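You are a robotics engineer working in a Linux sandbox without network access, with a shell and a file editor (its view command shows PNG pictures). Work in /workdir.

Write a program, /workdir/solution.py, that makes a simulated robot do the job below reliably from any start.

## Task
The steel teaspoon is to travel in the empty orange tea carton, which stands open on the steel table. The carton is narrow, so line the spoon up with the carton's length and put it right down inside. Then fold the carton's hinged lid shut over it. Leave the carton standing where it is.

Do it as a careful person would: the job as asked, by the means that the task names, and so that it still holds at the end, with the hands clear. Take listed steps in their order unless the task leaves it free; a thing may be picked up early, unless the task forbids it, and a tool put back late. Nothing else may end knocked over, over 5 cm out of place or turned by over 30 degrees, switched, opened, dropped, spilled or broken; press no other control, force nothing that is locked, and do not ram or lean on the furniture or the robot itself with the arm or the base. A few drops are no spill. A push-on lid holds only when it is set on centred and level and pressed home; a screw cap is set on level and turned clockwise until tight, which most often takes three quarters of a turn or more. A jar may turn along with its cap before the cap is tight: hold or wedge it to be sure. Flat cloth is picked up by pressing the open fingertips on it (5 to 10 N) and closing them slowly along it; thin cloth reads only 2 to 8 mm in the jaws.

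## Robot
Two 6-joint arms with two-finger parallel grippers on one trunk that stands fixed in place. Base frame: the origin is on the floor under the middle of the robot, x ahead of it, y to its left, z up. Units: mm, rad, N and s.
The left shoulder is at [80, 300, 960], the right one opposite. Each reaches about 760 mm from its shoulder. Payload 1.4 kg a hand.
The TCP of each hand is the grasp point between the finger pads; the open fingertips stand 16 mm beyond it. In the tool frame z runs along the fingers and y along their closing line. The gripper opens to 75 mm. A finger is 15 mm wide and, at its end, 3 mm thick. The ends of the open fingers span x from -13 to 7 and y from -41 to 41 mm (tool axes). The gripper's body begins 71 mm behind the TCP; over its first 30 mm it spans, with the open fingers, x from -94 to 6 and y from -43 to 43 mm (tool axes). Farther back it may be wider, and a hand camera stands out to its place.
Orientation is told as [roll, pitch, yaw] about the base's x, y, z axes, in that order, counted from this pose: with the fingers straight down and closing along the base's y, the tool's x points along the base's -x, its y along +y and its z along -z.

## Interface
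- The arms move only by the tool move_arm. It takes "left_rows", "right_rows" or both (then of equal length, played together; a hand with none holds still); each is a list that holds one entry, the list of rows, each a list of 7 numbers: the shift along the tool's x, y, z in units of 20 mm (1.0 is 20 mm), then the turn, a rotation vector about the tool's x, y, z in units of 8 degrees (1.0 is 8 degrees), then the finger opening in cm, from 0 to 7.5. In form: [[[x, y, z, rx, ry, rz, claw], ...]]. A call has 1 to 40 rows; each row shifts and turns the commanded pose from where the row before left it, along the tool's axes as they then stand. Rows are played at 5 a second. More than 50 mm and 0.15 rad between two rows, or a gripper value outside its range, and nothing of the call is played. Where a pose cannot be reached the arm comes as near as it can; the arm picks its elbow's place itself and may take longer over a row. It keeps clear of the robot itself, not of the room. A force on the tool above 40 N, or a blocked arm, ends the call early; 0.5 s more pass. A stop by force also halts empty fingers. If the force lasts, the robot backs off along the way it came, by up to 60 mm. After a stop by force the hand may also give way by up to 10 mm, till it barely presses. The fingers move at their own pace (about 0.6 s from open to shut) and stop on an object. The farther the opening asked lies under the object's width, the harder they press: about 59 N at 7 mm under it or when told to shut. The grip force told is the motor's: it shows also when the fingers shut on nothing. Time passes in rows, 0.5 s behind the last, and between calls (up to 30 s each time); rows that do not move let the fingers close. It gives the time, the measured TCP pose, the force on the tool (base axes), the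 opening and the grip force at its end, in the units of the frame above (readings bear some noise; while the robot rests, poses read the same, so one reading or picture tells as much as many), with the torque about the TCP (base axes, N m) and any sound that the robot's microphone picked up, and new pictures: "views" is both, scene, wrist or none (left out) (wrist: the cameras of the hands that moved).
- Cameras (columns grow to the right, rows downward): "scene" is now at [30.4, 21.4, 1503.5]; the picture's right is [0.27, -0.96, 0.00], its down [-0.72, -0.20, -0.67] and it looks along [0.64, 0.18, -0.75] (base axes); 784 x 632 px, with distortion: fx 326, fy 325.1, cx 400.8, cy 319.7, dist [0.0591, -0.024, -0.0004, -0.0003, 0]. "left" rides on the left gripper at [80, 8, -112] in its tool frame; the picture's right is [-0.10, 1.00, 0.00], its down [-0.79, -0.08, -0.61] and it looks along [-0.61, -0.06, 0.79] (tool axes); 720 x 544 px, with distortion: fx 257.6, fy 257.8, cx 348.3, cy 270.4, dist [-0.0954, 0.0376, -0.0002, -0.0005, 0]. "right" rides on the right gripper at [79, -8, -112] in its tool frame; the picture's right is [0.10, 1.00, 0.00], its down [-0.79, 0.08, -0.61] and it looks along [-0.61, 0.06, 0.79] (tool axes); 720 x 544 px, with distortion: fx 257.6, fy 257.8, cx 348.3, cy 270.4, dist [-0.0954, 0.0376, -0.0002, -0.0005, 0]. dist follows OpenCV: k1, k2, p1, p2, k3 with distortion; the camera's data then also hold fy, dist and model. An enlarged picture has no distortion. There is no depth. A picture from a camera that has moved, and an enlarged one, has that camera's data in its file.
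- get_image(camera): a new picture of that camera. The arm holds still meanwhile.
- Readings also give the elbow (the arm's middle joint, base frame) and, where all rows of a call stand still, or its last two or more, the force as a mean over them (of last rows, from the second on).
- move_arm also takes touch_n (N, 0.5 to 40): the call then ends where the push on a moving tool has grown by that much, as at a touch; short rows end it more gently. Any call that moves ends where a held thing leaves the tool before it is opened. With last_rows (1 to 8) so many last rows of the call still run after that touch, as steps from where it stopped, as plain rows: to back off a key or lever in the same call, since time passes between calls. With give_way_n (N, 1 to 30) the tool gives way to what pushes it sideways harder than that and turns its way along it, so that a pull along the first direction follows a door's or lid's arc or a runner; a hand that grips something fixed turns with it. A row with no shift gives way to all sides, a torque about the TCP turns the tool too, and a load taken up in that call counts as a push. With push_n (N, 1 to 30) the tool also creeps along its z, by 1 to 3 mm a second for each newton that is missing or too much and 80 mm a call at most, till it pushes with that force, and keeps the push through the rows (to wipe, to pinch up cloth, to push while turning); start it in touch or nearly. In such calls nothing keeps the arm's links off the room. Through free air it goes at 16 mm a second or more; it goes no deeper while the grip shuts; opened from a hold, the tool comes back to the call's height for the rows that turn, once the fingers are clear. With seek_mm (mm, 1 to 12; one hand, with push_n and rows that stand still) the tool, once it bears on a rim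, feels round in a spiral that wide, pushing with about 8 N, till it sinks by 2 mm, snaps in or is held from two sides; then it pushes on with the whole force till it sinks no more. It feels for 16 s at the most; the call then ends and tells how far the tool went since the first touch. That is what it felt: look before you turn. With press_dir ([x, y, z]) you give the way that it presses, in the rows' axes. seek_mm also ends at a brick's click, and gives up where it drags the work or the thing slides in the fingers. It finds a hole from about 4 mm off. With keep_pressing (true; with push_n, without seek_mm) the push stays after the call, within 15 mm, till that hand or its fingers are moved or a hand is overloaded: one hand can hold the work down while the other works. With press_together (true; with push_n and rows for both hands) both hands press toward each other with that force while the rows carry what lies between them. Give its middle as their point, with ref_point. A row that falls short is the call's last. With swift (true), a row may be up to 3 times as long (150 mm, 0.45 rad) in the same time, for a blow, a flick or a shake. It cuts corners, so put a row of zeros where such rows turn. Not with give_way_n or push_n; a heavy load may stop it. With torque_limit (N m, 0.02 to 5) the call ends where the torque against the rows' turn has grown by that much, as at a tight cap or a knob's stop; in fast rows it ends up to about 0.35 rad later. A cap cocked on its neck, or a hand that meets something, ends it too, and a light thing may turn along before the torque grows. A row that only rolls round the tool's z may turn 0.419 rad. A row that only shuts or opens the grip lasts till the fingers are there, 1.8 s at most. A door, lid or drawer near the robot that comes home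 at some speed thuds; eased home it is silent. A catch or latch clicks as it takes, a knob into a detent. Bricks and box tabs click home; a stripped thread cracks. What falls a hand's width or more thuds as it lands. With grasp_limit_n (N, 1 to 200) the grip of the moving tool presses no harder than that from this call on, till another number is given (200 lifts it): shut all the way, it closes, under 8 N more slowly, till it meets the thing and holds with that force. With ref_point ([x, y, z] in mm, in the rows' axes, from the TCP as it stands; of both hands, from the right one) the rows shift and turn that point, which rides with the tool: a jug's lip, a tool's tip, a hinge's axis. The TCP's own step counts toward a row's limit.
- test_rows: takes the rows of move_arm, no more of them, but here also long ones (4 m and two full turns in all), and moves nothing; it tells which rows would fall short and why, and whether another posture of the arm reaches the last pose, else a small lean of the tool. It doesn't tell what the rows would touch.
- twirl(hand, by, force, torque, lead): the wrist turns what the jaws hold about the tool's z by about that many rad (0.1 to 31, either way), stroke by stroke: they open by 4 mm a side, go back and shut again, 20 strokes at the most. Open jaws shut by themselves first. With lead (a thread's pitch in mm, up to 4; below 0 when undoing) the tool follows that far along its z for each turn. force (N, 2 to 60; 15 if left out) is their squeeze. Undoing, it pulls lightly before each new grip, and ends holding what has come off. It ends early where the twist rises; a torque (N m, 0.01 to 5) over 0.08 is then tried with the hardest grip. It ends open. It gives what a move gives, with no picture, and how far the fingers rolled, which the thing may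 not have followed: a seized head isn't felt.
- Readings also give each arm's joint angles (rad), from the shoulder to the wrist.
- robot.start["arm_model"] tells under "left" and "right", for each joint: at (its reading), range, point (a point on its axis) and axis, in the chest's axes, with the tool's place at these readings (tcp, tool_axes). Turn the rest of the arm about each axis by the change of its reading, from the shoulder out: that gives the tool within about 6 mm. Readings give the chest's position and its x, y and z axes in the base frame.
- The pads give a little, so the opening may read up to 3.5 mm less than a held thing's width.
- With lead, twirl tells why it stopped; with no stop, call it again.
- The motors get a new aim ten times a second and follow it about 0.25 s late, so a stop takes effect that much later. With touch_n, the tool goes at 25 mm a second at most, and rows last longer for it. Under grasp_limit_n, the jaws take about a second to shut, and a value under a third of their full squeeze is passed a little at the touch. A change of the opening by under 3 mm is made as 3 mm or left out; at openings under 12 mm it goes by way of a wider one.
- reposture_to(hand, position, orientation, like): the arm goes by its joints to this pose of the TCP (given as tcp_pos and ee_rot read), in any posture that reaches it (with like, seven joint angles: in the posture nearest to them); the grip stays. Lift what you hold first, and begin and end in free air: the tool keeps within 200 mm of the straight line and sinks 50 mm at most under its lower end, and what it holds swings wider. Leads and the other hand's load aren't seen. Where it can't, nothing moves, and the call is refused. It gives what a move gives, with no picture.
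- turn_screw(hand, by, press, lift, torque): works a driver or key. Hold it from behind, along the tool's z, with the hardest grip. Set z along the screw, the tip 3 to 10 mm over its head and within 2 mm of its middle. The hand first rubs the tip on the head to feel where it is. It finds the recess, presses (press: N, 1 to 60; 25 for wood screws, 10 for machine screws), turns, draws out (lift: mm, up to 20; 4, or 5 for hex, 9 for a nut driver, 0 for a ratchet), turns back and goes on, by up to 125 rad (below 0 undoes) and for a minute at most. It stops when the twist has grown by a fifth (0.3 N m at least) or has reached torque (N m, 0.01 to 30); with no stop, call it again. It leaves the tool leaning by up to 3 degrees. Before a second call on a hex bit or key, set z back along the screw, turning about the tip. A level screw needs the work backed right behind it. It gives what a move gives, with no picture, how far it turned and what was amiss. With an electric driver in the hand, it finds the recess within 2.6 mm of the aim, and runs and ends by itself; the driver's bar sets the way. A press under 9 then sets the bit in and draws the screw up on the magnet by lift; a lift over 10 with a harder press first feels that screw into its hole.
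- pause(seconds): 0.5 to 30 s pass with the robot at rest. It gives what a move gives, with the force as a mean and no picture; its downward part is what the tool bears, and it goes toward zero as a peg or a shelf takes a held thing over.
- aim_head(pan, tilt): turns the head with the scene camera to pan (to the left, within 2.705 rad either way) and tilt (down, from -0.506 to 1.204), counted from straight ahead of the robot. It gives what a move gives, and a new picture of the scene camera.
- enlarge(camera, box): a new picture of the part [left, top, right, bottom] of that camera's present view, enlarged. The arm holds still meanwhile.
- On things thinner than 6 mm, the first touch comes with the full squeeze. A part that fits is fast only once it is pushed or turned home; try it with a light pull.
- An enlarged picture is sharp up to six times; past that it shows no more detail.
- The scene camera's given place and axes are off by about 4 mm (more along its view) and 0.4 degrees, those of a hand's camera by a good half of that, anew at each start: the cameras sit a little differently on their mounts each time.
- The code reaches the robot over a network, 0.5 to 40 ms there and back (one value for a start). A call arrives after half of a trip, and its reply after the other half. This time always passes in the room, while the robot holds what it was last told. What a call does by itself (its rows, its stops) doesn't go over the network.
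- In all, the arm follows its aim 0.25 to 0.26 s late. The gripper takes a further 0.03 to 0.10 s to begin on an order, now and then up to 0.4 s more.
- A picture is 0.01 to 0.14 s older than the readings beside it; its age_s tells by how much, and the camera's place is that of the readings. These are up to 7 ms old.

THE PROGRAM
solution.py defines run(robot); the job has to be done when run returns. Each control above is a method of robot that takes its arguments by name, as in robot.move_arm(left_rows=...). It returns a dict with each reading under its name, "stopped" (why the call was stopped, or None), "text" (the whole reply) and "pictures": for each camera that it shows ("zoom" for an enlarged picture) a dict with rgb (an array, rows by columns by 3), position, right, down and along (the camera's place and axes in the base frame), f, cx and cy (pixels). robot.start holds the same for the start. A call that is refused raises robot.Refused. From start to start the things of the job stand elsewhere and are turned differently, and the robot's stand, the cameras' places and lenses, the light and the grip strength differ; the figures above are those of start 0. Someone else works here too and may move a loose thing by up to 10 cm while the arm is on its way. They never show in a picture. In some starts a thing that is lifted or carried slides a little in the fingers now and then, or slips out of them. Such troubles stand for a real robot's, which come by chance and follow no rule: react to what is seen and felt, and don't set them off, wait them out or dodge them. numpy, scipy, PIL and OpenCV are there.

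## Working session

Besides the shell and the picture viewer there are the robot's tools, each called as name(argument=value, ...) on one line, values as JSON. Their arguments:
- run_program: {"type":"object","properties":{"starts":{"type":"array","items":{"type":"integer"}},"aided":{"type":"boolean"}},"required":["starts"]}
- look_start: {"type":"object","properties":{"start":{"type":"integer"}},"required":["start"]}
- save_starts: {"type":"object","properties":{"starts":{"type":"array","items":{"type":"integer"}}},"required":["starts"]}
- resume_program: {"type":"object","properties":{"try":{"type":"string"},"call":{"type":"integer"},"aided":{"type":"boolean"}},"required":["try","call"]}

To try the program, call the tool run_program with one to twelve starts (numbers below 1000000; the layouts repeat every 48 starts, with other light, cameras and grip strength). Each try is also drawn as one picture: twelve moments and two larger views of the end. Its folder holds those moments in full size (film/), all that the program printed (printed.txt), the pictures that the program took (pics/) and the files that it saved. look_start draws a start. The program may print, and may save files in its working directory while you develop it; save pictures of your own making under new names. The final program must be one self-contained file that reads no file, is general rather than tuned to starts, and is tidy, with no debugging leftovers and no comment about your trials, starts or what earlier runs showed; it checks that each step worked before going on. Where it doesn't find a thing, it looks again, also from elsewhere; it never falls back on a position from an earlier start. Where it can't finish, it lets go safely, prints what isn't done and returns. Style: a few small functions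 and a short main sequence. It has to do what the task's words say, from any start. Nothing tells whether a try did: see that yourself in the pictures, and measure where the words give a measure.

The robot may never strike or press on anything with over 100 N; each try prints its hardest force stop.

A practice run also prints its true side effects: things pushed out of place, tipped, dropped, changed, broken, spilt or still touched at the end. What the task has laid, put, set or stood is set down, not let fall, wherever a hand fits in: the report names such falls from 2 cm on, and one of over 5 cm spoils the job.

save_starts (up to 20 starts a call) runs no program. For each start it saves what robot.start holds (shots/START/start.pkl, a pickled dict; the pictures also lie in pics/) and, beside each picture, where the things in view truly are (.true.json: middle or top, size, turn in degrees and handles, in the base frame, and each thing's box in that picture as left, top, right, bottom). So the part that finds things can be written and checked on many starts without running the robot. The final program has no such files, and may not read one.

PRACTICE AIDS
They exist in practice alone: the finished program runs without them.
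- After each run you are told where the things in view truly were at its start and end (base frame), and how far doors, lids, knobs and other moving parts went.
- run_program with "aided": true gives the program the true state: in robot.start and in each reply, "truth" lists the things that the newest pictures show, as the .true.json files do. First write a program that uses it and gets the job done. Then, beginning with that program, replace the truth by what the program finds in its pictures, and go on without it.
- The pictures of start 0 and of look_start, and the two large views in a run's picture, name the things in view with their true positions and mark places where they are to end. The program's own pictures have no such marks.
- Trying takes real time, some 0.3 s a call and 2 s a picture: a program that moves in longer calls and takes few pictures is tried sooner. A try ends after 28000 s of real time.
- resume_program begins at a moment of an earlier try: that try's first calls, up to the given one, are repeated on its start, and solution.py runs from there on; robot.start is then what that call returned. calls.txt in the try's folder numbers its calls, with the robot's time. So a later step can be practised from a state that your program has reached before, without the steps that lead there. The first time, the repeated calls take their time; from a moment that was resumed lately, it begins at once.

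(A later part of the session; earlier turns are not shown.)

```bash
cd /workdir && wc -l src/*.py && cat src/a_geo.py
```

```text
  224 src/a_geo.py
  269 src/b_vis.py
  116 src/c_arm.py
  315 src/d_plan.py
  373 src/e_task.py
   74 src/z_dev.py
 1371 total
"""Put the teaspoon down inside the open tea carton and fold the carton's lid shut.

Lengths are in mm and angles in degrees. A pose is a 4 x 4 matrix, or a stack of them.
The carton's frame lies in the middle of its bottom, x along its length, the hinge at +y.
The spoon's frame lies under its middle, x toward the bowl.
"""
from collections import namedtuple
from contextlib import suppress
from itertools import product

import cv2
import numpy as np
from numpy.linalg import inv, norm
from scipy.optimize import least_squares
from scipy.spatial.transform import Rotation

TABLE = 904.0                       # height of the table top
RIM, FLOOR = 100.0, 4.0             # the carton's rim and inner floor, above the table
LID_OPEN = 105.0
PARKED = np.array([0, -14, 74, 80, 0, 0.0])
WIDE, NARROW, LOOSE, SHUT = 40.0, 22.0, 16.0, 0.0       # finger openings
HOVER = 65.0
FLAT_END = -20.0                    # behind this place along the spoon, its handle lies low and flat
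RANDOM = np.random.default_rng(0)

Grip = namedtuple('Grip', 'along pitch facing lean skew', defaults=(0, 0))


class Setback(Exception):
    """A step did not work out."""


class Slip(Setback):
    """The spoon has slipped in the fingers, or out of them."""


# ---------------------------------------------------------------- poses and searching

def cos(angle):
    return np.cos(np.radians(angle))


def sin(angle):
    return np.sin(np.radians(angle))


def atan(y, x):
    return np.degrees(np.arctan2(y, x))


def over(value):
    return np.maximum(value, 0)


def pose(axes=np.eye(3), place=(0, 0, 0)):
    T = np.zeros(np.broadcast_shapes(np.shape(axes)[:-2], np.shape(place)[:-1]) + (4, 4))
    T[..., :3, :3], T[..., :3, 3], T[..., 3, 3] = axes, place, 1
    return T


def shift(x=0, y=0, z=0):
    return pose(place=np.stack(np.broadcast_arrays(x, y, z), -1))


def turn(axis, angle):
    i, j = {'x': (1, 2), 'y': (2, 0), 'z': (0, 1)}[axis]
    T, c, s = shift(np.zeros(np.shape(angle))), cos(angle), sin(angle)
    T[..., i, i], T[..., i, j], T[..., j, i], T[..., j, j] = c, -s, s, c
    return T


def twist(v):
    """The pose of a shift and a rotation vector."""
    return pose(Rotation.from_rotvec(v[..., 3:6], degrees=True).as_matrix(), v[..., :3])


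def step(A, B):
    """The shift and the rotation vector from pose A to pose B, in A's axes."""
    T = inv(A) @ B
    return np.concatenate([T[..., :3, 3], Rotation.from_matrix(T[..., :3, :3]).as_rotvec(degrees=True)], -1)


def on_table(x, y, yaw):
    return shift(x, y, TABLE) @ turn('z', yaw)


def levelled(T):
    return on_table(T[0, 3], T[1, 3], atan(T[1, 0], T[0, 0]))


def apply(T, points):
    return points @ np.swapaxes(T[..., :3, :3], -1, -2) + T[..., None, :3, 3]


def apart(A, B):
    """How far the ends of a thing move from pose A to pose B."""
    ends = np.array([[70.0, 0, 0], [-70, 0, 0]])
    return norm(apply(A, ends) - apply(B, ends), axis=-1).max(-1)


def trace(corners, spacing):
    """Points along a line through these corners, and the line's direction at each."""
    points, ways = [], []
    for a, b in zip(np.array(corners[:-1], float), np.array(corners[1:], float)):
        n = max(1, round(norm(b - a) / spacing))
        points += [a + (b - a) * (k + 0.5) / n for k in range(n)]
        ways += [(b - a) / norm(b - a)] * n
    return np.array(points), np.array(ways)


def evolve(cost, low, high, first=800, rounds=25, size=120):
    """Differential evolution: the best parameters within the bounds, and their cost."""
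    X = RANDOM.uniform(low, high, (first, len(low)))
    C = cost(X)
    for _ in range(rounds):
        best = np.argsort(C)[:30]
        X, C = X[best], C[best]
        a, b, c = RANDOM.integers(0, [[12], [30], [30]], (3, size))
        new = np.clip(X[a] + RANDOM.uniform(0.2, 1, (size, 1)) * (X[b] - X[c]), low, high)
        X, C = np.vstack([X, new]), np.r_[C, cost(new)]
    return X[C.argmin()], C.min()


# ---------------------------------------------------------------- shapes

SPOON_X = np.array([-70, -68.5, -65, -50, -30, -10, 10, 20, 24, 28, 34, 43, 52, 60, 66, 69, 70])
SPOON_Y = np.array([0, 3.2, 4.6, 4.5, 4.1, 3.1, 2.1, 2.4, 4, 9, 12.8, 14.6, 13.7, 10.7, 6.3, 3, 0])


def spoon_height(x):
    return np.interp(x, [-70, -50, -30, -10, 10, 20, 28, 45, 70], [2, 1.3, 3.3, 7.2, 12, 12, 9.5, 8, 9.5])


SPOON_SIDE = np.stack([SPOON_X, SPOON_Y, spoon_height(SPOON_X)], 1)
SPOON_OUTLINE = trace(np.vstack([SPOON_SIDE, SPOON_SIDE[-2::-1] * [1, -1, 1]]), 2.5)
SPOON_POINTS = np.vstack([trace(SPOON_SIDE[[0, 4, 6, 9]] * [1, 0, 1], 7)[0], SPOON_SIDE[[0, -1]],
                          SPOON_SIDE[9:15], SPOON_SIDE[9:15] * [1, -1, 1], [[45, 0, 0], [58, 0, 3]]])
RESTS = (0, 18), (180, 6), (155, 4), (205, 4)       # the rolls that the spoon can rest at, and how far they vary


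def resting(roll):
    """The spoon's pose in the level frame under its handle, when it lies with this roll."""
    size = abs((roll + 180) % 360 - 180)
    height, pitch = (np.interp(size, [20, 155, 180], values) for values in ([7, 5, 8], [0, -3, 3.7]))
    return shift(0, -5 * sin(roll), height) @ turn('y', pitch) @ turn('x', roll) @ shift(z=-7)


def carton_faces(lid):
    """Four walls, the lid and its tab: a corner and two sides, whose cross product points outward."""
    corner, (x, y, z) = np.array([-75, -29, 0.0]), np.diag([150, 58, RIM])
    hinge, up = corner + y + z + [0, 0, 0.5], np.array([0, -cos(lid), sin(lid)])
    return np.array([[corner, x, z], [corner + y, z, x], [corner, z, y], [corner + x, y, z],
                     [hinge, 58 * up, x], [hinge + 58 * up + [46, 0, 0], 11 * up, [70, 0, 0]]])


def carton_points(lid):
    """Points along the carton's rim, its upright edges and the outline of its lid."""
    *_, (hinge, up, x), (root, tab, wide) = carton_faces(lid)
    ends = [(-75, 29), (-75, -29), (75, -29), (75, 29)]
    return np.vstack([trace([(*end, RIM) for end in ends + ends[:1]], 6)[0],
                      trace([hinge, hinge + up, root + tab, root + tab + wide, hinge + up + x, hinge + x], 8)[0],
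                      [(*end, z) for end in ends for z in range(20, 101, 16)], [hinge + up, hinge + up + x]])


def carton_distance(points, lid):
    """From points in the carton's frame to its walls and lid."""
    x, y, z = np.moveaxis(points, -1, 0)
    dx, dy = abs(x) - 74, abs(y) - 28
    ring = np.hypot(over(dx), over(dy)) + over(-np.maximum(dx, dy))
    along, off = (29 - y) * cos(lid) + (z - RIM) * sin(lid), (y - 29) * sin(lid) + (z - RIM) * cos(lid)
    return np.minimum(np.hypot(ring, over(z - RIM)), np.sqrt(over(dx)**2 + over(abs(along - 30) - 30)**2 + off**2)) - 1


def hand_distance(points, opening):
    """From points in the tool's frame to the fingers, the gripper's body and the wrist."""
    x, y, z, most = points[..., 0], abs(points[..., 1]), points[..., 2], np.maximum
    back = most(np.minimum(0.95 * z - 19, 2.2 * z + 25), -94)
    outer = opening / 2 + np.minimum(most(5.4 - 0.18 * z, 2 - 0.42 * z), 24)
    finger = most(most(abs(z + 28) - 44, most(x - 6, 0.7 * (back - x))), most(opening / 2 - y, 0.93 * (y - outer)))
    body = most(most(abs(x + 44) - 50, y - 43), abs(z + 78) - 15)
    wrist = most(np.hypot(x + 44, y) - np.where(z > -145, 31, 45), abs(z + 190) - 100)
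    return np.minimum(np.minimum(finger, body), wrist)


def hand_balls(opening):
    """Balls (x, y, z, radius) at the corners of the hand, the four at the fingertips first."""
    w = opening / 2
    half = [(6, w + 2.5, 16, 0), (-4, w + 2.5, 16, 0), (6, w + 4.5, 4, 0), (-16, w + 4.5, 4, 0),
            (6, w + 7.5, -13, 0), (-31, w + 7.5, -13, 0), (6, w + 24, -51, 0), (-94, w + 24, -51, 0),
            (6, 43, -71, 0), (-94, 43, -71, 0), (-94, 43, -90, 0), (85, 8, -121, 21), (50, 8, -121, 12),
            (15, 8, -121, 12), (-44, 0, -166, 48), (-44, 0, -210, 45)]
    return np.array([(x, side * y, z, r) for x, y, z, r in half for side in (1, -1)])


SHUT_FINGERS = np.vstack([np.linspace(*hand_balls(SHUT)[[k, k + 8], :3], 16) for k in range(4)])


# ---------------------------------------------------------------- kinematics

UPPER_ARM, FOREARM, FOREARM_SET = 264.0, np.hypot(245, 60), atan(60, 245)


def links(shoulder, q):
    """Poses of the elbow, the wrist and the tool for joint angles q."""
    yaw, lift, bend, pitch, side, roll = np.moveaxis(q, -1, 0)
    elbow = shift(*shoulder) @ turn('z', yaw) @ shift(20) @ turn('y', lift) @ shift(z=UPPER_ARM)
    wrist = elbow @ turn('y', bend) @ shift(-60, 0, 245)
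    tool = wrist @ turn('y', pitch) @ shift(z=74.1) @ turn('x', side) @ turn('z', roll) @ shift(44, 0, 166.2)
    return elbow, wrist, tool


def joint_angles(shoulder, T, least_bend=FOREARM_SET):
    """Joint angles for a tool pose; out of reach, the elbow's angle runs under the least bend."""
    centre = (T @ [-44, 0, -166.2, 1])[..., :3] - shoulder
    yaw = atan(centre[..., 1], centre[..., 0])
    z = (turn('z', -yaw) @ T)[..., :3, 2]
    down, side = 180 - atan(z[..., 0], -z[..., 2]), atan(-z[..., 1], np.hypot(z[..., 0], z[..., 2]))
    x = (turn('x', -side) @ turn('y', -down) @ turn('z', -yaw) @ T)[..., :3, 0]
    out, up = norm(centre[..., :2], axis=-1) - 20 - 74.1 * sin(down), centre[..., 2] - 74.1 * cos(down)
    c, most = (out**2 + up**2 - UPPER_ARM**2 - FOREARM**2) / (2 * UPPER_ARM * FOREARM), cos(least_bend - FOREARM_SET)
    bend = np.degrees(np.arccos(np.clip(c, -1, most)))
    lift = atan(out, up) - atan(FOREARM * sin(bend), UPPER_ARM + FOREARM * cos(bend))
    bend = bend + FOREARM_SET
    return np.stack([yaw, lift, bend - 150 * over(c - most), down - lift - bend, side, atan(x[..., 1], x[..., 0])], -1)
```

```bash
cd /workdir && cat src/d_plan.py
```

```text
# ---------------------------------------------------------------- planning

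def off_line(points, a, b):
    """Level distance of points from the stretch between a and b."""
    way, d = (b - a)[:2], (points - a)[..., :2]
    return norm(d - np.clip(d @ way / (way @ way + 1), 0, 1)[..., None] * way, axis=-1)


def clearance(arm, q, room, opening, held=None, lid=None, touching=None):
    """How far the arm, and the spoon if held, keep from everything but the 'table' or 'lid' that the fingers touch."""
    elbow, wrist, tool = arm.links(q)
    lid, balls = room.lid if lid is None else lid, hand_balls(opening)
    x, y, z = np.moveaxis(apply(tool, balls[:, :3]), -1, 0)
    home = room.carton[:3, 3]
    work = off_line(np.stack([x, y, z], -1), home, home if room.spoon is None else room.spoon[:3, 3])
    other_arm = np.maximum(np.maximum(arm.sign * y + 240, 1150 - z), x - 430)
    unknown_things = np.maximum(z - TABLE - 160, 300 - work)
    zone = np.minimum(np.minimum(other_arm, unknown_things), x - 110) - balls[:, 3]

    forearm = elbow[..., None, :3, 3] + np.linspace(0, 1, 6)[:, None] * (wrist - elbow)[..., None, :3, 3]
    spoon = np.zeros((0, 3)) if held is None else apply(held, SPOON_POINTS)
    points = np.concatenate([np.stack([x, y, z], -1), forearm, apply(tool, spoon)], -2)
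    radii = np.r_[balls[:, 3], np.full(6, 45), np.zeros(spoon.shape[-2])]
    local = apply(inv(room.carton), points).astype(np.float32)
    table = (local[..., 2] - radii)[..., 12 * (touching == 'table'):]
    carton = (carton_distance(local, lid) - radii)[..., 12 * (touching == 'lid'):]
    edges = apply(inv(tool) @ room.carton, carton_points(lid)).astype(np.float32)
    hand = hand_distance(edges, opening) + (touching == 'lid') * 2 * over(edges[..., 2] + 40)
    return np.concatenate([zone, table, carton, hand], -1).min(-1)


def plan_route(arm, room, goal, margin=30):
    """Joint angles from here to the goal, wide of everything; a held spoon stays above the table."""
    start, along = arm.q, np.linspace(0, 3, 37)
    blend = over(1 - abs(along[:, None] - np.arange(4)))
    straight = np.linspace(start, goal, 4)
    least = min(8, *clearance(arm, straight[[0, 3]], room, arm.opening, arm.held) - 2)

    def corners(X):
        return straight + np.pad(X.reshape(-1, 2, 6), ((0, 0), (1, 1), (0, 0)))

    def cost(X):
        Q = blend @ corners(X)
        free = clearance(arm, Q, room, arm.opening, arm.held)
        steps = norm(np.diff(Q, axis=1) * [8, 8, 6, 4, 3, 2], axis=-1)
        risk = over(margin - free)**2 / 60
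        if arm.held is not None:
            centres = (arm.tool(Q) @ arm.held)[..., :3, 3]
            risk += over(off_line(centres, centres[0, 0], centres[0, -1]) - 50) / 5
        strain = arm.strain(Q[:, [12, 24]]).sum(-1)
        return (steps * (1 + risk[:, 1:] + risk[:, :-1])).sum(-1) + 300 * strain + 1e5 * over(least - free).sum(-1)

    best, reach = np.zeros(12), np.tile([20, 35, 35, 45, 45, 60], 2)
    if cost(best[None])[0] > 1.3 * norm((goal - start) * [8, 8, 6, 4, 3, 2]) + 300:
        found, found_cost = evolve(cost, -reach, reach, 300, 25, 60)
        best = found if found_cost < cost(best[None])[0] else best
    if cost(best[None])[0] > 1e5:
        raise Setback(f'the {arm.side} arm has no clear way')
    return corners(best)[0, 1:]


def plan_view(arm, room, targets, wrist=None, distance=240):
    """The cost and the joint angles of the best view on the targets, with the last two joints about as asked."""
    inside = apply(inv(room.carton), targets)

    def cost(Q):
        eye = arm.tool(Q) @ arm.mount
        x, y, z = np.moveaxis(apply(inv(eye), targets), -1, 0)
        way, local = eye[:, :3, 3] - targets.mean(0), apply(inv(room.carton), eye[:, :3, 3])
        total = ((over(abs(atan(x, z)) - 35) + over(abs(atan(y, z) + 22) - 15)).mean(1)
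                 + abs(norm(way, axis=1) - distance) / 10 + over(50 - atan(way[:, 2], norm(way[:, :2], axis=1))) / 3
                 + over(40 - clearance(arm, Q, room, WIDE)))
        if wrist is None:
            return total + 60 * np.mean([behind_carton(point, local, room.lid) for point in inside], 0)
        off_lid = abs((local[:, 1] - 29) * sin(room.lid) + (local[:, 2] - RIM) * cos(room.lid))
        return total + over(55 - off_lid) + abs(Q[:, 4:] - wrist) @ [0.12, 0.1]

    q, least = evolve(cost, arm.low, arm.high, 2500, 35)
    return least, arm, q


def plan_hover(arm, room, q):
    """Joint angles near these from which the hand's camera has the whole spoon in view."""
    targets = apply(room.spoon, SPOON_SIDE[[0, 6, -1]])

    def cost(X):
        eye = arm.tool(q + X) @ arm.mount
        x, y, z = np.moveaxis(apply(inv(eye), targets), -1, 0)
        way, local = eye[:, :3, 3] - targets[1], apply(inv(room.carton), eye[:, :3, 3])
        hidden = np.mean([behind_carton(point, local, room.lid) for point in apply(inv(room.carton), targets)], 0)
        return ((over(abs(atan(x, z)) - 42) + over(abs(atan(y, z)) - 36)).max(1) + 40 * hidden + norm(X, axis=1) / 4
                + over(45 - atan(way[:, 2], norm(way[:, :2], axis=1))) / 2 + over(norm(way, axis=1) - 240) / 5
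                + 20 * arm.strain(q + X) + over(25 - clearance(arm, q + X, room, arm.opening)))

    found, least = evolve(cost, np.full(6, -25), np.full(6, 25), 600, 25, 80)
    return q + found * (least + 2 < cost(np.zeros((1, 6)))[0])


def seat(grip):
    """The tool's pose in the spoon's frame, the fingertips shut on the handle and down on the table."""
    axes = turn('x', grip.lean) @ turn('y', grip.pitch) @ turn('z', grip.facing) @ turn('x', 180)
    rise, height = axes[..., 2, :3], spoon_height(grip.along)
    corner = np.clip(-8 * rise[..., 0], -1, 1)
    depth = (height - (5 - 3 * abs(corner)) * abs(rise[..., 0]) - 5 * abs(rise[..., 1])) / -rise[..., 2]
    return shift(grip.along, 0, height) @ axes @ shift(-1 - 3 * corner, 0, depth - 16)


def pinch(grip):
    """The tool's pose in the spoon's frame before it shuts; a skew or leaning pinch draws the spoon into its seat."""
    aside = 0.6 * spoon_height(grip.along) * sin(grip.lean) / cos(grip.lean)
    return shift(grip.along) @ turn('z', grip.skew) @ shift(-grip.along, -aside) @ seat(grip)


def straddle(grip):
    """The opening that the fingers come down with."""
    return NARROW + 0.6 * abs(grip.skew) + 0.4 * over(abs(grip.lean) - 10)


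def pinch_cost(arm, room, T, opening):
    """A price for each of these tool poses on the table: 0 if it is easy, infinite if it is out of reach."""
    q = arm.joints(T)
    cost, within = np.full(len(T), np.inf), arm.strain(q) == 0
    low, middle, high = (clearance(arm, arm.raised(q[within], height), room, width, touching='table')
                         for height, width in ((0, NARROW), (HOVER / 3, opening), (HOVER, max(opening, WIDE))))
    cost[within] = 6 * over(8 - np.minimum(low, middle)) + over(20 - high) + over(40 - q[within, 2])
    return cost + sum(20 * (apart(T, tried) < 20) for tried in room.tried)


def squared(grip, room):
    """The grip leaning as the spoon does, whose flat handle would else turn on its side between the fingers."""
    roll = (room.roll + 90) % 180 - 90
    return grip._replace(lean=0.9 * roll * (abs(roll) > 9))


def lean_price(along, off):
    """The price of leaning this far off the square."""
    return off**2 / 10 + 25 * over(abs(off) - 8) * (along < FLAT_END)


def easiest(arm, room, spoons, grip):
    """For each of these spoon poses, the price of this grip with the slight lean that suits best, and that lean."""
    cost, leans = np.full(len(spoons), np.inf), np.zeros(len(spoons))
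    for off in (0, -7, 7, -14, 14):
        price, leaning = lean_price(grip.along, off), grip._replace(lean=grip.lean + off)
        open_to = np.flatnonzero(cost > price)
        new = price + pinch_cost(arm, room, spoons[open_to] @ pinch(leaning), straddle(leaning))
        better = new < cost[open_to]
        cost[open_to[better]], leans[open_to[better]] = new[better], leaning.lean
    return cost, leans


def upturned(held):
    return held[..., 2, 2] > 0


def dipped(end, incline, yaw, roll, x, y, gap, upturned):
    """The spoon's pose in the carton's frame, its bowl down near one end and the gap over the floor."""
    T = (turn('z', end) @ shift(x, y) @ turn('z', yaw) @ turn('y', incline) @ turn('x', roll + 180 * upturned)
         @ shift(-70, 0, -9.5))
    return shift(z=FLOOR + 4 + gap - apply(T, SPOON_POINTS)[..., 2].min(-1)) @ T


DIP_LOW, DIP_HIGH = [10, -12, -60, 60, -8, 0], [70, 12, 60, 67, 8, 80]


def overhang(points):
    """How far these points in the carton's frame reach out of its mouth, where they are under the rim."""
    return over(np.minimum((abs(points[..., :2]) - [68, 21]).max(-1), RIM + 5 - points[..., 2]).max(-1))


def dip_cost(arm, room, held, end, X):
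    """How far the spoon has yet to sink from this dip, with a price on tight spots and on a sideways hand."""
    spoon = dipped(end, *X.T, upturned(held))
    fingers = apply(spoon @ inv(held), np.linspace([0, 0, 16], [0, 0, -104], 25))
    through = over(8 - carton_distance(fingers, room.lid).min(-1)) + overhang(fingers) / 3
    tool = room.carton @ spoon @ inv(held)
    q, sink = arm.joints(tool), (spoon @ [0, 0, 7, 1])[:, 2] - FLOOR - 7
    tight = over(7 - clearance(arm, q, room, LOOSE))
    return (sink + X[:, 5] + 6 * overhang(apply(spoon, SPOON_POINTS)) + 20 * (through + arm.strain(q))
            + 3 * tight * (1 + tight) + 60 * over(abs(tool[:, 2, 1]) - 0.4))


def final_grips(arms, room):
    """Grips near the handle's end, each with its arm and the cost of the best dip into the carton."""
    def cost(X):
        return dip_cost(arm, room, inv(seat(Grip(X[:, 0], pitch, facing))), end, X[:, 1:]) + 1.2 * (-32 - X[:, 0])

    grips = []
    for arm, facing, pitch in product(arms, (0, 180), range(-40, 41, 8)):
        plans = []
        for end in (0, 180):
            plans.append(evolve(cost, [-44] + DIP_LOW, [-32] + DIP_HIGH, 500, 30, 60))
        x, least = min(plans, key=lambda plan: plan[1])
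        if least < 230:
            grips.append((arm, Grip(x[0], pitch, facing), least + facing / 8 + pitch**2 / 150))
    if not grips:
        raise Setback('no hand has a way into the carton')
    return grips


def plan_exit(arm, room, bottom):
    """The cost and the end of the best straight way, in joint angles, that lifts the held spoon out of the carton."""
    def cost(X):
        Q = bottom + X[:, None] * np.linspace(0, 1, 16)[1:, None]
        free = clearance(arm, Q, room, LOOSE, arm.held)
        spoon = apply(inv(room.carton) @ arm.tool(Q) @ arm.held, SPOON_POINTS)
        height = spoon[:, -1, :, 2].min(-1) - RIM
        return (norm(X, axis=1) / 3 + 5 * over(18 - height) + 2 * over(height - 22) + 20 * arm.strain(bottom + X)
                + (0.7 * over(np.linspace(6, 18, 15) - free) + 30 * over(3 - free) + overhang(spoon)).sum(-1))

    way, least = evolve(cost, [-15, -35, -40, -45, -35, -45], [15, 25, 40, 45, 35, 45], 600, 30, 80)
    return least, bottom + way


def plan_dip(arm, room):
    """Joint angles with the held spoon just over the carton's mouth, and with its bowl down on the floor."""
    plans = []
    for end in (0, 180) * 3:
        x, dip = evolve(lambda X: dip_cost(arm, room, arm.held, end, X), DIP_LOW, DIP_HIGH, 1500, 60)
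        if dip < min([plan[0] for plan in plans] + [260]):
            bottom = arm.joints(room.carton @ dipped(end, *x, upturned(arm.held)) @ inv(arm.held))
            way, mouth = plan_exit(arm, room, bottom)
            if way < 120:
                plans.append((dip + way, mouth, bottom))
                if dip + way <= min(plan[0] for plan in plans): note = (arm, room, x, dip, end, mouth - bottom, way, bottom)  # dev
    if not plans:
        raise Setback(f'the {arm.side} hand has no way into the carton')
    note_dip(*note)  # dev
    return min(plans, key=lambda plan: plan[0])[1:]


def bare_spots(room, count=1500):
    """The spoon's own place and random ones on bare table, with a price on those near an edge or another thing."""
    spots = on_table(*RANDOM.uniform([300, -380, -180], [690, 380, 180], (20 * count, 3)).T)
    spots[0] = room.spoon
    cells = (apply(spots, SPOON_POINTS[::2])[..., 1::-1] - GRID[0, 0, 1::-1]) / 2
    free = sample(room.bare, cells).min(-1)
    chosen = np.r_[0, 1 + np.flatnonzero(free[1:] > 20)[:count]]
    return spots[chosen], over(90 - free[chosen]) / 4


def best_lift(arm, room, pitch, facing):
    """The cost and the grip of the easiest pinch with this pitch, to carry the spoon elsewhere."""
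    along, least, best = np.array([-56, -42, -26, -10, 1, 12]), np.inf, Grip(0, pitch, facing)
    ways = [(lean**2 / 25 + skew**2 / 40, lean, skew) for lean in range(-56, 57, 7) for skew in range(-45, 46, 15)]
    for price, lean, skew in sorted(ways):
        grips = Grip(along, pitch, facing, lean, skew)
        T = room.spoon @ pinch(grips)
        if price < least and arm.strain(arm.joints(T)).min() == 0:
            swung = apply(inv(room.carton) @ T @ inv(seat(grips)), SPOON_POINTS)
            cost = (price + abs(along) / 10 + abs(pitch) / 16 + pinch_cost(arm, room, T, straddle(grips))
                    + lean_price(along, lean - squared(grips, room).lean) + (along < FLAT_END) * skew**2 / 10 + over(-43 - along)
                    + 5 * over(3 - hand_distance(apply(inv(pinch(grips)), SPOON_OUTLINE[0]), straddle(grips)).min(-1))
                    + 5 * over(abs(skew) / 4 - carton_distance(swung, room.lid).min(-1)))
            if cost.min() < least:
                least, best = cost.min(), grips._replace(along=along[cost.argmin()])
    return least, best


def plan_pick(arms, room):
    """The arm and the grip to take the spoon with, and where to lay it for a better grip, if that is needed."""
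    (spots, prices), options, takes, lifts = bare_spots(room), [], [], []
    for arm, grip, dip in room.grips:
        takes.append(easiest(arm, room, spots, grip)[0] + dip)
        (cost,), (lean,) = easiest(arm, room, room.spoon[None], squared(grip, room))
        options.append((cost + dip, arm, grip._replace(lean=lean), None))
    for arm, facing, pitch in product(arms, (0, 180), range(-48, 49, 8)):
        cost, grip = best_lift(arm, room, pitch, facing)
        lifts.append((cost, arm, grip, prices + easiest(arm, room, spots, Grip(grip.along, pitch, facing))[0]))

    rest, lays = np.min(takes, 0), np.array([lift[-1] for lift in lifts])
    rest = np.minimum(rest, (lays + (lays + rest).min(1, keepdims=True) + 35).min(0))
    rest += norm(spots[:, :3, 3] - room.spoon[:3, 3], axis=1) / 40 + 20
    for cost, arm, grip, lay in lifts:
        best = 1 + (lay + rest)[1:].argmin()
        options.append((cost + lay[best] + rest[best], arm, grip, spots[best]))
    least, *plan = min(options, key=lambda option: option[0])
    note_pick(room, least, *plan, np.array(takes), len(spots))  # dev
    if least > 400:
        raise Setback('the spoon is out of reach')
    return plan


def lid_push(arm, room, X, share, gap=0):
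    """Joint angles with the shut fingers the gap off the lid when this share of its swing is done,
    and how far the fingertips then reach past the lid's face."""
    down, side, roll = (X[..., 2:5] + share * X[..., 5:8]).T
    way = room.carton[:3, 3] - arm.shoulder
    axes = turn('z', atan(way[1], way[0])) @ turn('y', down) @ turn('x', side) @ turn('z', roll)
    face = room.carton @ shift(0, 29, RIM + 1) @ turn('x', -room.lid * (1 - share))
    spot = shift(X[..., 0], -X[..., 1] - share * (44 - X[..., 1]))
    hand = spot @ pose((inv(face) @ axes)[..., :3, :3]) @ shift(-1, 0, -16)
    x, y, z = np.moveaxis(apply(hand, SHUT_FINGERS), -1, 0)
    past = (-z * (abs(x) < 77) * (-y < 59 + 11 * (abs(x - 6) < 38))).max(-1)
    return arm.joints(face @ shift(z=past + gap) @ hand), past


def plan_fold(arm, room):
    """The cost and the parameters of the best way for this arm to push the lid round."""
    def cost(X):
        start = arm.raised(lid_push(arm, room, X, 0, 15)[0], 40)
        total = (abs(X[:, 0]) / 10 + abs(X[:, 1] - 43) + norm(X[:, 5:], axis=1) / 10 + 20 * arm.strain(start)
                 + over(15 - clearance(arm, start, room, SHUT)))
        for share in np.linspace(0, 1, 6):
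            q, past = lid_push(arm, room, X, share)
            free = clearance(arm, q, room, SHUT, lid=room.lid * (1 - share), touching='lid')
            flank = abs(arm.tool(q)[:, :3, 2] @ (room.carton @ turn('x', -room.lid * (1 - share)))[:3, 2] + 1)
            total += 20 * arm.strain(q) + 2 * over(15 - free) + over(past - 5) / 2 + 100 * over(flank - 1.85)
        return total

    x, least = evolve(cost, [-58, 38, 90, -70, -112, -45, -60, -60], [58, 50, 185, 70, 112, 45, 60, 60], 2500, 35)
    note_fold(arm, x, least)  # dev
    return least, arm, x
```

```bash
cd /workdir && cat src/e_task.py
```

```text
# ---------------------------------------------------------------- finding things

class Room:
    """What is known of the things and of the job's progress."""

    def __init__(self):
        self.carton, self.lid, self.picture = None, LID_OPEN, None      # with the picture that it was measured in
        self.spoon, self.roll = None, 0                                 # the spoon's level frame, and its roll in that
        self.bare = None                                                # top view of the free table
        self.grips, self.grip, self.tried = None, None, []              # grips for the carton; the last one; pinches
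        self.measured = self.dipped = self.released = self.stowed = False


def travel(arm, room, goal):
    arm.lag = np.zeros(6)
    if abs(goal - arm.q).max() > 3:
        arm.move(plan_route(arm, room, goal))


def refit_carton(head, pic, room, rough):
    """Measure the carton and its lid in an enlarged picture, from a rough pose; tells whether it was there."""
    def place(x):
        return rough @ shift(*x.T[:3]) @ turn('z', x.T[3])

    close = head.enlarge(box_round(pic, apply(rough, carton_points(LID_OPEN)), 35))
    fits = [fit_carton(close, place, np.array([16, 16, 8, 8.0]), lid) for lid in {room.lid, lid_angle(close, rough)}]
    T, quality = max(fits, key=lambda fit: fit[1])
    if quality > 0.6:
        ray = T[:3, 3] - close['position']
        room.carton, room.lid = levelled(shift(*ray * (TABLE - T[2, 3]) / ray[2]) @ T), lid_angle(close, T)
        room.picture = pic
    note_carton(close, T, quality, room.lid)  # dev
    return quality > 0.6


def find_carton(head, room, pans=(None, 0.5, -0.3, 0.1)):
    """Find the carton where it last was, or else anywhere; tells whether it has moved."""
    before = room.carton
    for pan in pans:
        pic = head.look(pan)
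        if (before is not None and refit_carton(head, pic, room, before)
                or refit_carton(head, pic, room, guess_carton(pic, room.lid))):
            moved = before is None or apart(before, room.carton) > 3
            room.grips = None if moved else room.grips
            return moved
    raise Setback('the carton was not found')


def carton_moved(head, room):
    """Tells whether the carton has moved since it was last found, though an arm may hide much of it."""
    count = new_orange(room.picture, head.look(), room.carton)
    log('new orange', count)  # dev
    return count > 25


def check_carton(head, room):
    if carton_moved(head, room):
        raise Setback('the carton has been moved')


def sight_hand(arm, room, span):
    """Learn where the hand truly is from how its camera sees the carton; tells whether it saw it."""
    pic, tool, seen = arm.look(), arm.tool(), room.carton
    if in_sight(pic, apply(seen, carton_points(room.lid))).mean() < 0.6:
        return False

    def place(x):
        return tool @ twist(x) @ inv(tool) @ seen

    seen, quality = fit_carton(pic, place, np.repeat(span, 3), room.lid)
    first = quality  # dev
    close = arm.enlarge(box_round(pic, apply(seen, carton_points(room.lid)), 20))
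    seen, quality = fit_carton(close, place, np.repeat([3, 1.5], 3), room.lid)
    note_sight(arm, room, close, seen, quality, first)  # dev
    if quality > 0.73:
        arm.learn(room.carton @ inv(seen) @ tool)
    return quality > 0.73


def measure_arms(head, arms, room):
    """Learn each arm's errors from three sights of the carton."""
    for arm in arms:
        arm.sights, arm.error = [], np.zeros(9)
        for wrist in ((20, -60), (-20, 60), (0, 0), (-20, -80), (20, 80), (0, 30), (0, -30)):
            if len(arm.sights) < 3:
                travel(arm, room, plan_view(arm, room, apply(room.carton, carton_points(room.lid)[::8]), wrist)[2])
                if not sight_hand(arm, room, (10.0, 4.0) if arm.sights else (18.0, 8.0)):
                    check_carton(head, room)
        travel(arm, room, PARKED)
    if find_carton(head, room) or min(len(arm.sights) for arm in arms) < 2:
        raise Setback('the arms could not be measured against the carton')
    room.measured = True


def best_spoon(pic, room, frames, rests, span):
    """The pose of the spoon that fits best near these level frames, resting so; None if none fits well."""
    fits = []
    for frame, (roll, spread) in product(frames, rests):
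        def place(x):
            return frame @ shift(*x.T[:3]) @ turn('z', x.T[3]) @ resting(roll + x.T[4])

        fits.append(fit_spoon(pic, place, np.r_[span, spread], room.carton))
    T, quality = max(fits, key=lambda fit: fit[1])
    note_spoon(pic, room, T, quality, [f[1] for f in fits])  # dev
    return T if quality > 0.57 else None


def refit_spoon(eye, pic, room, rough, rests):
    """Measure the spoon on the table in an enlarged picture, from a rough pose; tells whether it was there."""
    close = eye.enlarge(box_round(pic, apply(rough, SPOON_POINTS), 40))
    T = best_spoon(close, room, [rough], rests, [25.0, 18, 5 if 'tool' in pic else 0.1, 14])
    if T is not None:
        room.spoon, room.roll = levelled(T @ shift(z=2)), atan(T[2, 1], T[2, 2])
    return T is not None


def sight_spoon(eye, room):
    """Look for the spoon anywhere on the table; tells whether it was found."""
    pic = eye.look()
    guesses = guess_spoons(roughness(pic, room.carton), 4)
    return any(refit_spoon(eye, pic, room, guess, RESTS) for guess in guesses)


def sight_inside(arms, room):
    """Look into the carton; tells whether the spoon lies on its floor."""
    floor = apply(room.carton, np.array(list(product((-55, 0, 55), (-14, 14), [FLOOR + 5]))))
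    _, arm, q = min((plan_view(arm, room, floor, distance=230) for arm in arms), key=lambda plan: plan[0])
    log('inside view', f'{_:.0f}')  # dev
    travel(arm, room, q)
    close = arm.enlarge(box_round(arm.look(), floor, 30))
    travel(arm, room, PARKED)
    frames = room.carton @ shift(z=FLOOR) @ turn('z', np.array([0, 180]))
    return best_spoon(close, room, frames, [(0, 25), (180, 28)], [8.0, 20, 5, 14]) is not None


def search_table(arms, room):
    """Look for the spoon with the hands' cameras, behind the carton first; tells whether it was found."""
    home = room.carton[:3, 3]
    away = on_table(*home[:2], atan(home[1], home[0]))
    for (x, y), arm in product(((110, 0), (0, -190), (0, 190)), arms[::-1]):
        cost, _, q = plan_view(arm, room, apply(away, np.array([[x, y - 50, 5], [x, y + 50, 5.0]])), distance=280)
        log('search view', x, y, arm.side, f'{cost:.0f}')  # dev
        if cost < 60:
            travel(arm, room, q)
            found = sight_spoon(arm, room)
            travel(arm, room, PARKED)
            if found:
                return True
    return False


def find_spoon(head, arms, room):
    """Tells whether the spoon is in the carton; if it is not, it has been found on the table."""
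    if room.dipped and sight_inside(arms, room):
        return True
    if sight_spoon(head, room) or search_table(arms, room):
        return False
    if room.released or sight_inside(arms, room):
        return True
    raise Setback('the spoon was not found')


# ---------------------------------------------------------------- handling

def bear_down(arm, q, steps=2):
    """Go down to these joint angles and on, till something has borne the hand for this many steps."""
    heights = []
    while len(heights) <= steps or heights[-1 - steps] - heights[-1] > 2:
        if len(heights) == steps + 7:
            raise Setback(f'the {arm.side} hand met nothing where it should have')
        arm.move([arm.raised(q, -3 * len(heights))], 4)
        heights.append(arm.tool()[2, 3])
    log('touch', r1(np.array(heights) - arm.tool(q)[2, 3]), 'tool axes', r1(step(arm.tool(q), arm.tool())))  # dev


def touch_table(arm, q):
    arm.feed([arm.raised(q, height) for height in (25, 16, 8)])
    bear_down(arm, q)


def check_grip(arm):
    if not 3 < arm.width < 12:
        raise Slip('the spoon is not held by its edges')


def check_hold(arm, room):
    """Measure how the spoon now sits in the fingers; tells how far its ends have moved."""
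    def place(x):
        return spoon @ pivot @ twist(x) @ inv(pivot)

    before, pic, spoon = arm.held, arm.look(), arm.tool() @ arm.held
    check_grip(arm)
    pivot = shift(*apply(inv(arm.held), np.array([[1, 0, 14.0]]))[0])
    close = arm.enlarge(box_round(pic, apply(spoon, SPOON_POINTS), 25))
    T, quality = fit_spoon(close, place, np.array([8, 1, 1.5, 15, 14, 8.0]), room.carton)
    note_hold(arm, close, T, quality, pivot)  # dev
    if quality > 0.6:
        arm.held = inv(arm.tool()) @ T
    return apart(before, arm.held)


def pick(arm, room, grip):
    """Look at the spoon from close by, pinch it and lift it."""
    arm.grip(max(WIDE, straddle(grip)))
    room.tried.append(room.spoon @ pinch(grip))
    travel(arm, room, plan_hover(arm, room, arm.raised(arm.within(arm.joints(room.tried[-1])), HOVER)))
    if not refit_spoon(arm, arm.look(), room, room.spoon, [(room.roll, 5)]):
        raise Setback('the spoon is not where it was')
    (cost,), (lean,) = easiest(arm, room, room.spoon[None], squared(grip, room))
    log(f'ease {cost:.0f} lean {lean:.0f}')  # dev
    if cost > 200:
        raise Setback('the spoon lies beyond this grip')
    grip = grip._replace(lean=lean)
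    q = arm.joints(room.spoon @ pinch(grip))
    travel(arm, room, arm.raised(q, HOVER))
    for k, opening in enumerate(np.arange(straddle(grip), 11, -10 if abs(lean) > 10 else -75)):
        arm.grip(opening)
        (bear_down if k else touch_table)(arm, arm.raised(q, opening / 2 * abs(sin(lean))))
    arm.held, room.grip = inv(seat(grip)) @ resting(room.roll), grip
    arm.grip(SHUT)
    arm.move([arm.raised(q, HOVER)], 10)
    log('width', arm.width)  # dev
    if not 0.4 < arm.width < 12:
        raise Slip('the spoon was not caught')


def lay(arm, room, spots, prices=0):
    """Lay the held spoon down on the best of these spots."""
    grip = room.grip._replace(lean=0, skew=0)
    cost, leans = easiest(arm, room, spots, grip)
    best = (cost + prices).argmin()
    if cost[best] > 400:
        raise Setback('there is no place to lay the spoon')
    q = arm.joints(spots[best] @ seat(grip._replace(lean=leans[best])))
    travel(arm, room, arm.raised(q, HOVER))
    touch_table(arm, q)
    arm.move([arm.q], 4)
    arm.grip(NARROW)
    arm.held = None
    arm.move([arm.raised(q, HOVER)], 10)


def lower_into_carton(head, arm, room):
    """Line the spoon up over the carton, lower its bowl to the floor, let go and come out the same way."""
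    check_hold(arm, room)
    for _ in range(3):
        mouth, bottom = (arm.tool(q) for q in plan_dip(arm, room))
        travel(arm, room, arm.joints(mouth))
        if check_hold(arm, room) < 10:
            break
    sight_hand(arm, room, (7.0, 2.5))
    way, depth, room.dipped = np.linspace(arm.joints(mouth), arm.joints(bottom), 10), 0, True
    try:
        for depth, q in enumerate(way):
            arm.feed([q])
            if depth % 3 == 0:
                check_carton(head, room)
        check_grip(arm)
        note_in(arm, room)  # dev
        arm.grip(LOOSE)
        arm.held, room.released = None, True
        note_in(arm, room)  # dev
    finally:
        arm.feed(way[:depth][::-1])


def move_spoon(head, arms, room):
    """Take the spoon into the carton, or to a place where it can be gripped for that."""
    room.dipped = room.released = False
    room.bare = bare_table(roughness(room.picture, room.carton), room)
    room.grips = room.grips or final_grips(arms, room)
    arm, grip, spot = plan_pick(arms, room)
    pick(arm, room, grip)
    if spot is None:
        room.grips = [(hand, other, cost + 8 * (other.pitch == grip.pitch)) for hand, other, cost in room.grips]
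        lower_into_carton(head, arm, room)
    else:
        lay(arm, room, spot[None])


def fold_lid(head, arms, room):
    cost, arm, x = min((plan_fold(arm, room) for arm in arms), key=lambda plan: plan[0])
    log(f'FOLD {arm.side[0]} {cost:.0f}', brief=True)  # dev
    if cost > 200:
        raise Setback('the lid is out of reach')

    def push(share, gap):
        return lid_push(arm, room, x, share, gap)[0]

    arm.grip(SHUT)
    travel(arm, room, arm.raised(push(0, 15), 40))
    sight_hand(arm, room, (7.0, 2.5))
    arm.feed([push(0, 15)] * 2)
    check_carton(head, room)
    arm.feed([push(share, 1) for share in np.linspace(0, 0.9, 8)], 5)
    room.lid = 0
    arm.move([push(1, 2)], 2)
    bear_down(arm, push(1, 0), 4)
    arm.move([arm.raised(push(1, 0), 40)], 8)


def put_back(head, arm, room):
    """Lay the held spoon down on a free piece of table near the place that it was taken from."""
    berth = 20
    if arm.tool()[2, 3] > TABLE + RIM:
        arm.move([arm.raised(arm.q, 40)], 10)
    if carton_moved(head, room):
        travel(arm, room, arm.raised(arm.joints(room.spoon @ pinch(room.grip)), 200))
        try:
            find_carton(head, room, [None])
        except Setback:                 # the arm hides it
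            berth = 130
    spots, prices = bare_spots(room)
    free = carton_distance(apply(inv(room.carton) @ spots, SPOON_POINTS), room.lid).min(-1)
    lay(arm, room, spots, prices + apart(spots, room.spoon) / 20 + 10 * over(berth - free))


def clear_hands(head, arms, room):
    """Empty the hands and park them."""
    for arm in arms:
        if arm.width <= 0.4:
            arm.held = None
        if arm.held is not None:
            put_back(head, arm, room)
        if room.carton is None:
            arm.opening = WIDE
            arm.move([PARKED])
        else:
            if clearance(arm, arm.q, room, arm.opening) < 10:
                arm.move([arm.raised(arm.q, 50)], 10)
            travel(arm, room, PARKED)


def next_step(head, arms, room):
    """See how things stand and do what comes next; tells whether the job is done."""
    find_carton(head, room)
    if not room.measured:
        measure_arms(head, arms, room)
    room.stowed = room.stowed or find_spoon(head, arms, room)
    done = room.stowed and room.lid < 4
    if not room.stowed:
        move_spoon(head, arms, room)
    elif not done:
        fold_lid(head, arms, room)
    return done


def give_up(head, arms, room, troubles):
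    """Put down what is held, park the hands and say what is left undone."""
    for _ in range(3):
        with suppress(*troubles):
            clear_hands(head, arms, room)
            break
    print('Not done:', 'the lid is not shut.' if room.stowed else 'the spoon is not in the carton, nor the lid shut.')


def run(robot):
    head, arms, room = Head(robot), [Arm(robot, 'left'), Arm(robot, 'right')], Room()
    DEV.room = room  # dev
    troubles, patience = (Setback, robot.Refused), 36
    while patience > 0:
        patience -= 1
        try:
            clear_hands(head, arms, room)
            if next_step(head, arms, room):
                log('DONE lid', room.lid, brief=True)  # dev
                return
        except troubles as trouble:
            log('!', str(trouble)[:45], brief=True)  # dev
            patience -= 0 if isinstance(trouble, Slip) else 2
    give_up(head, arms, room, troubles)
```

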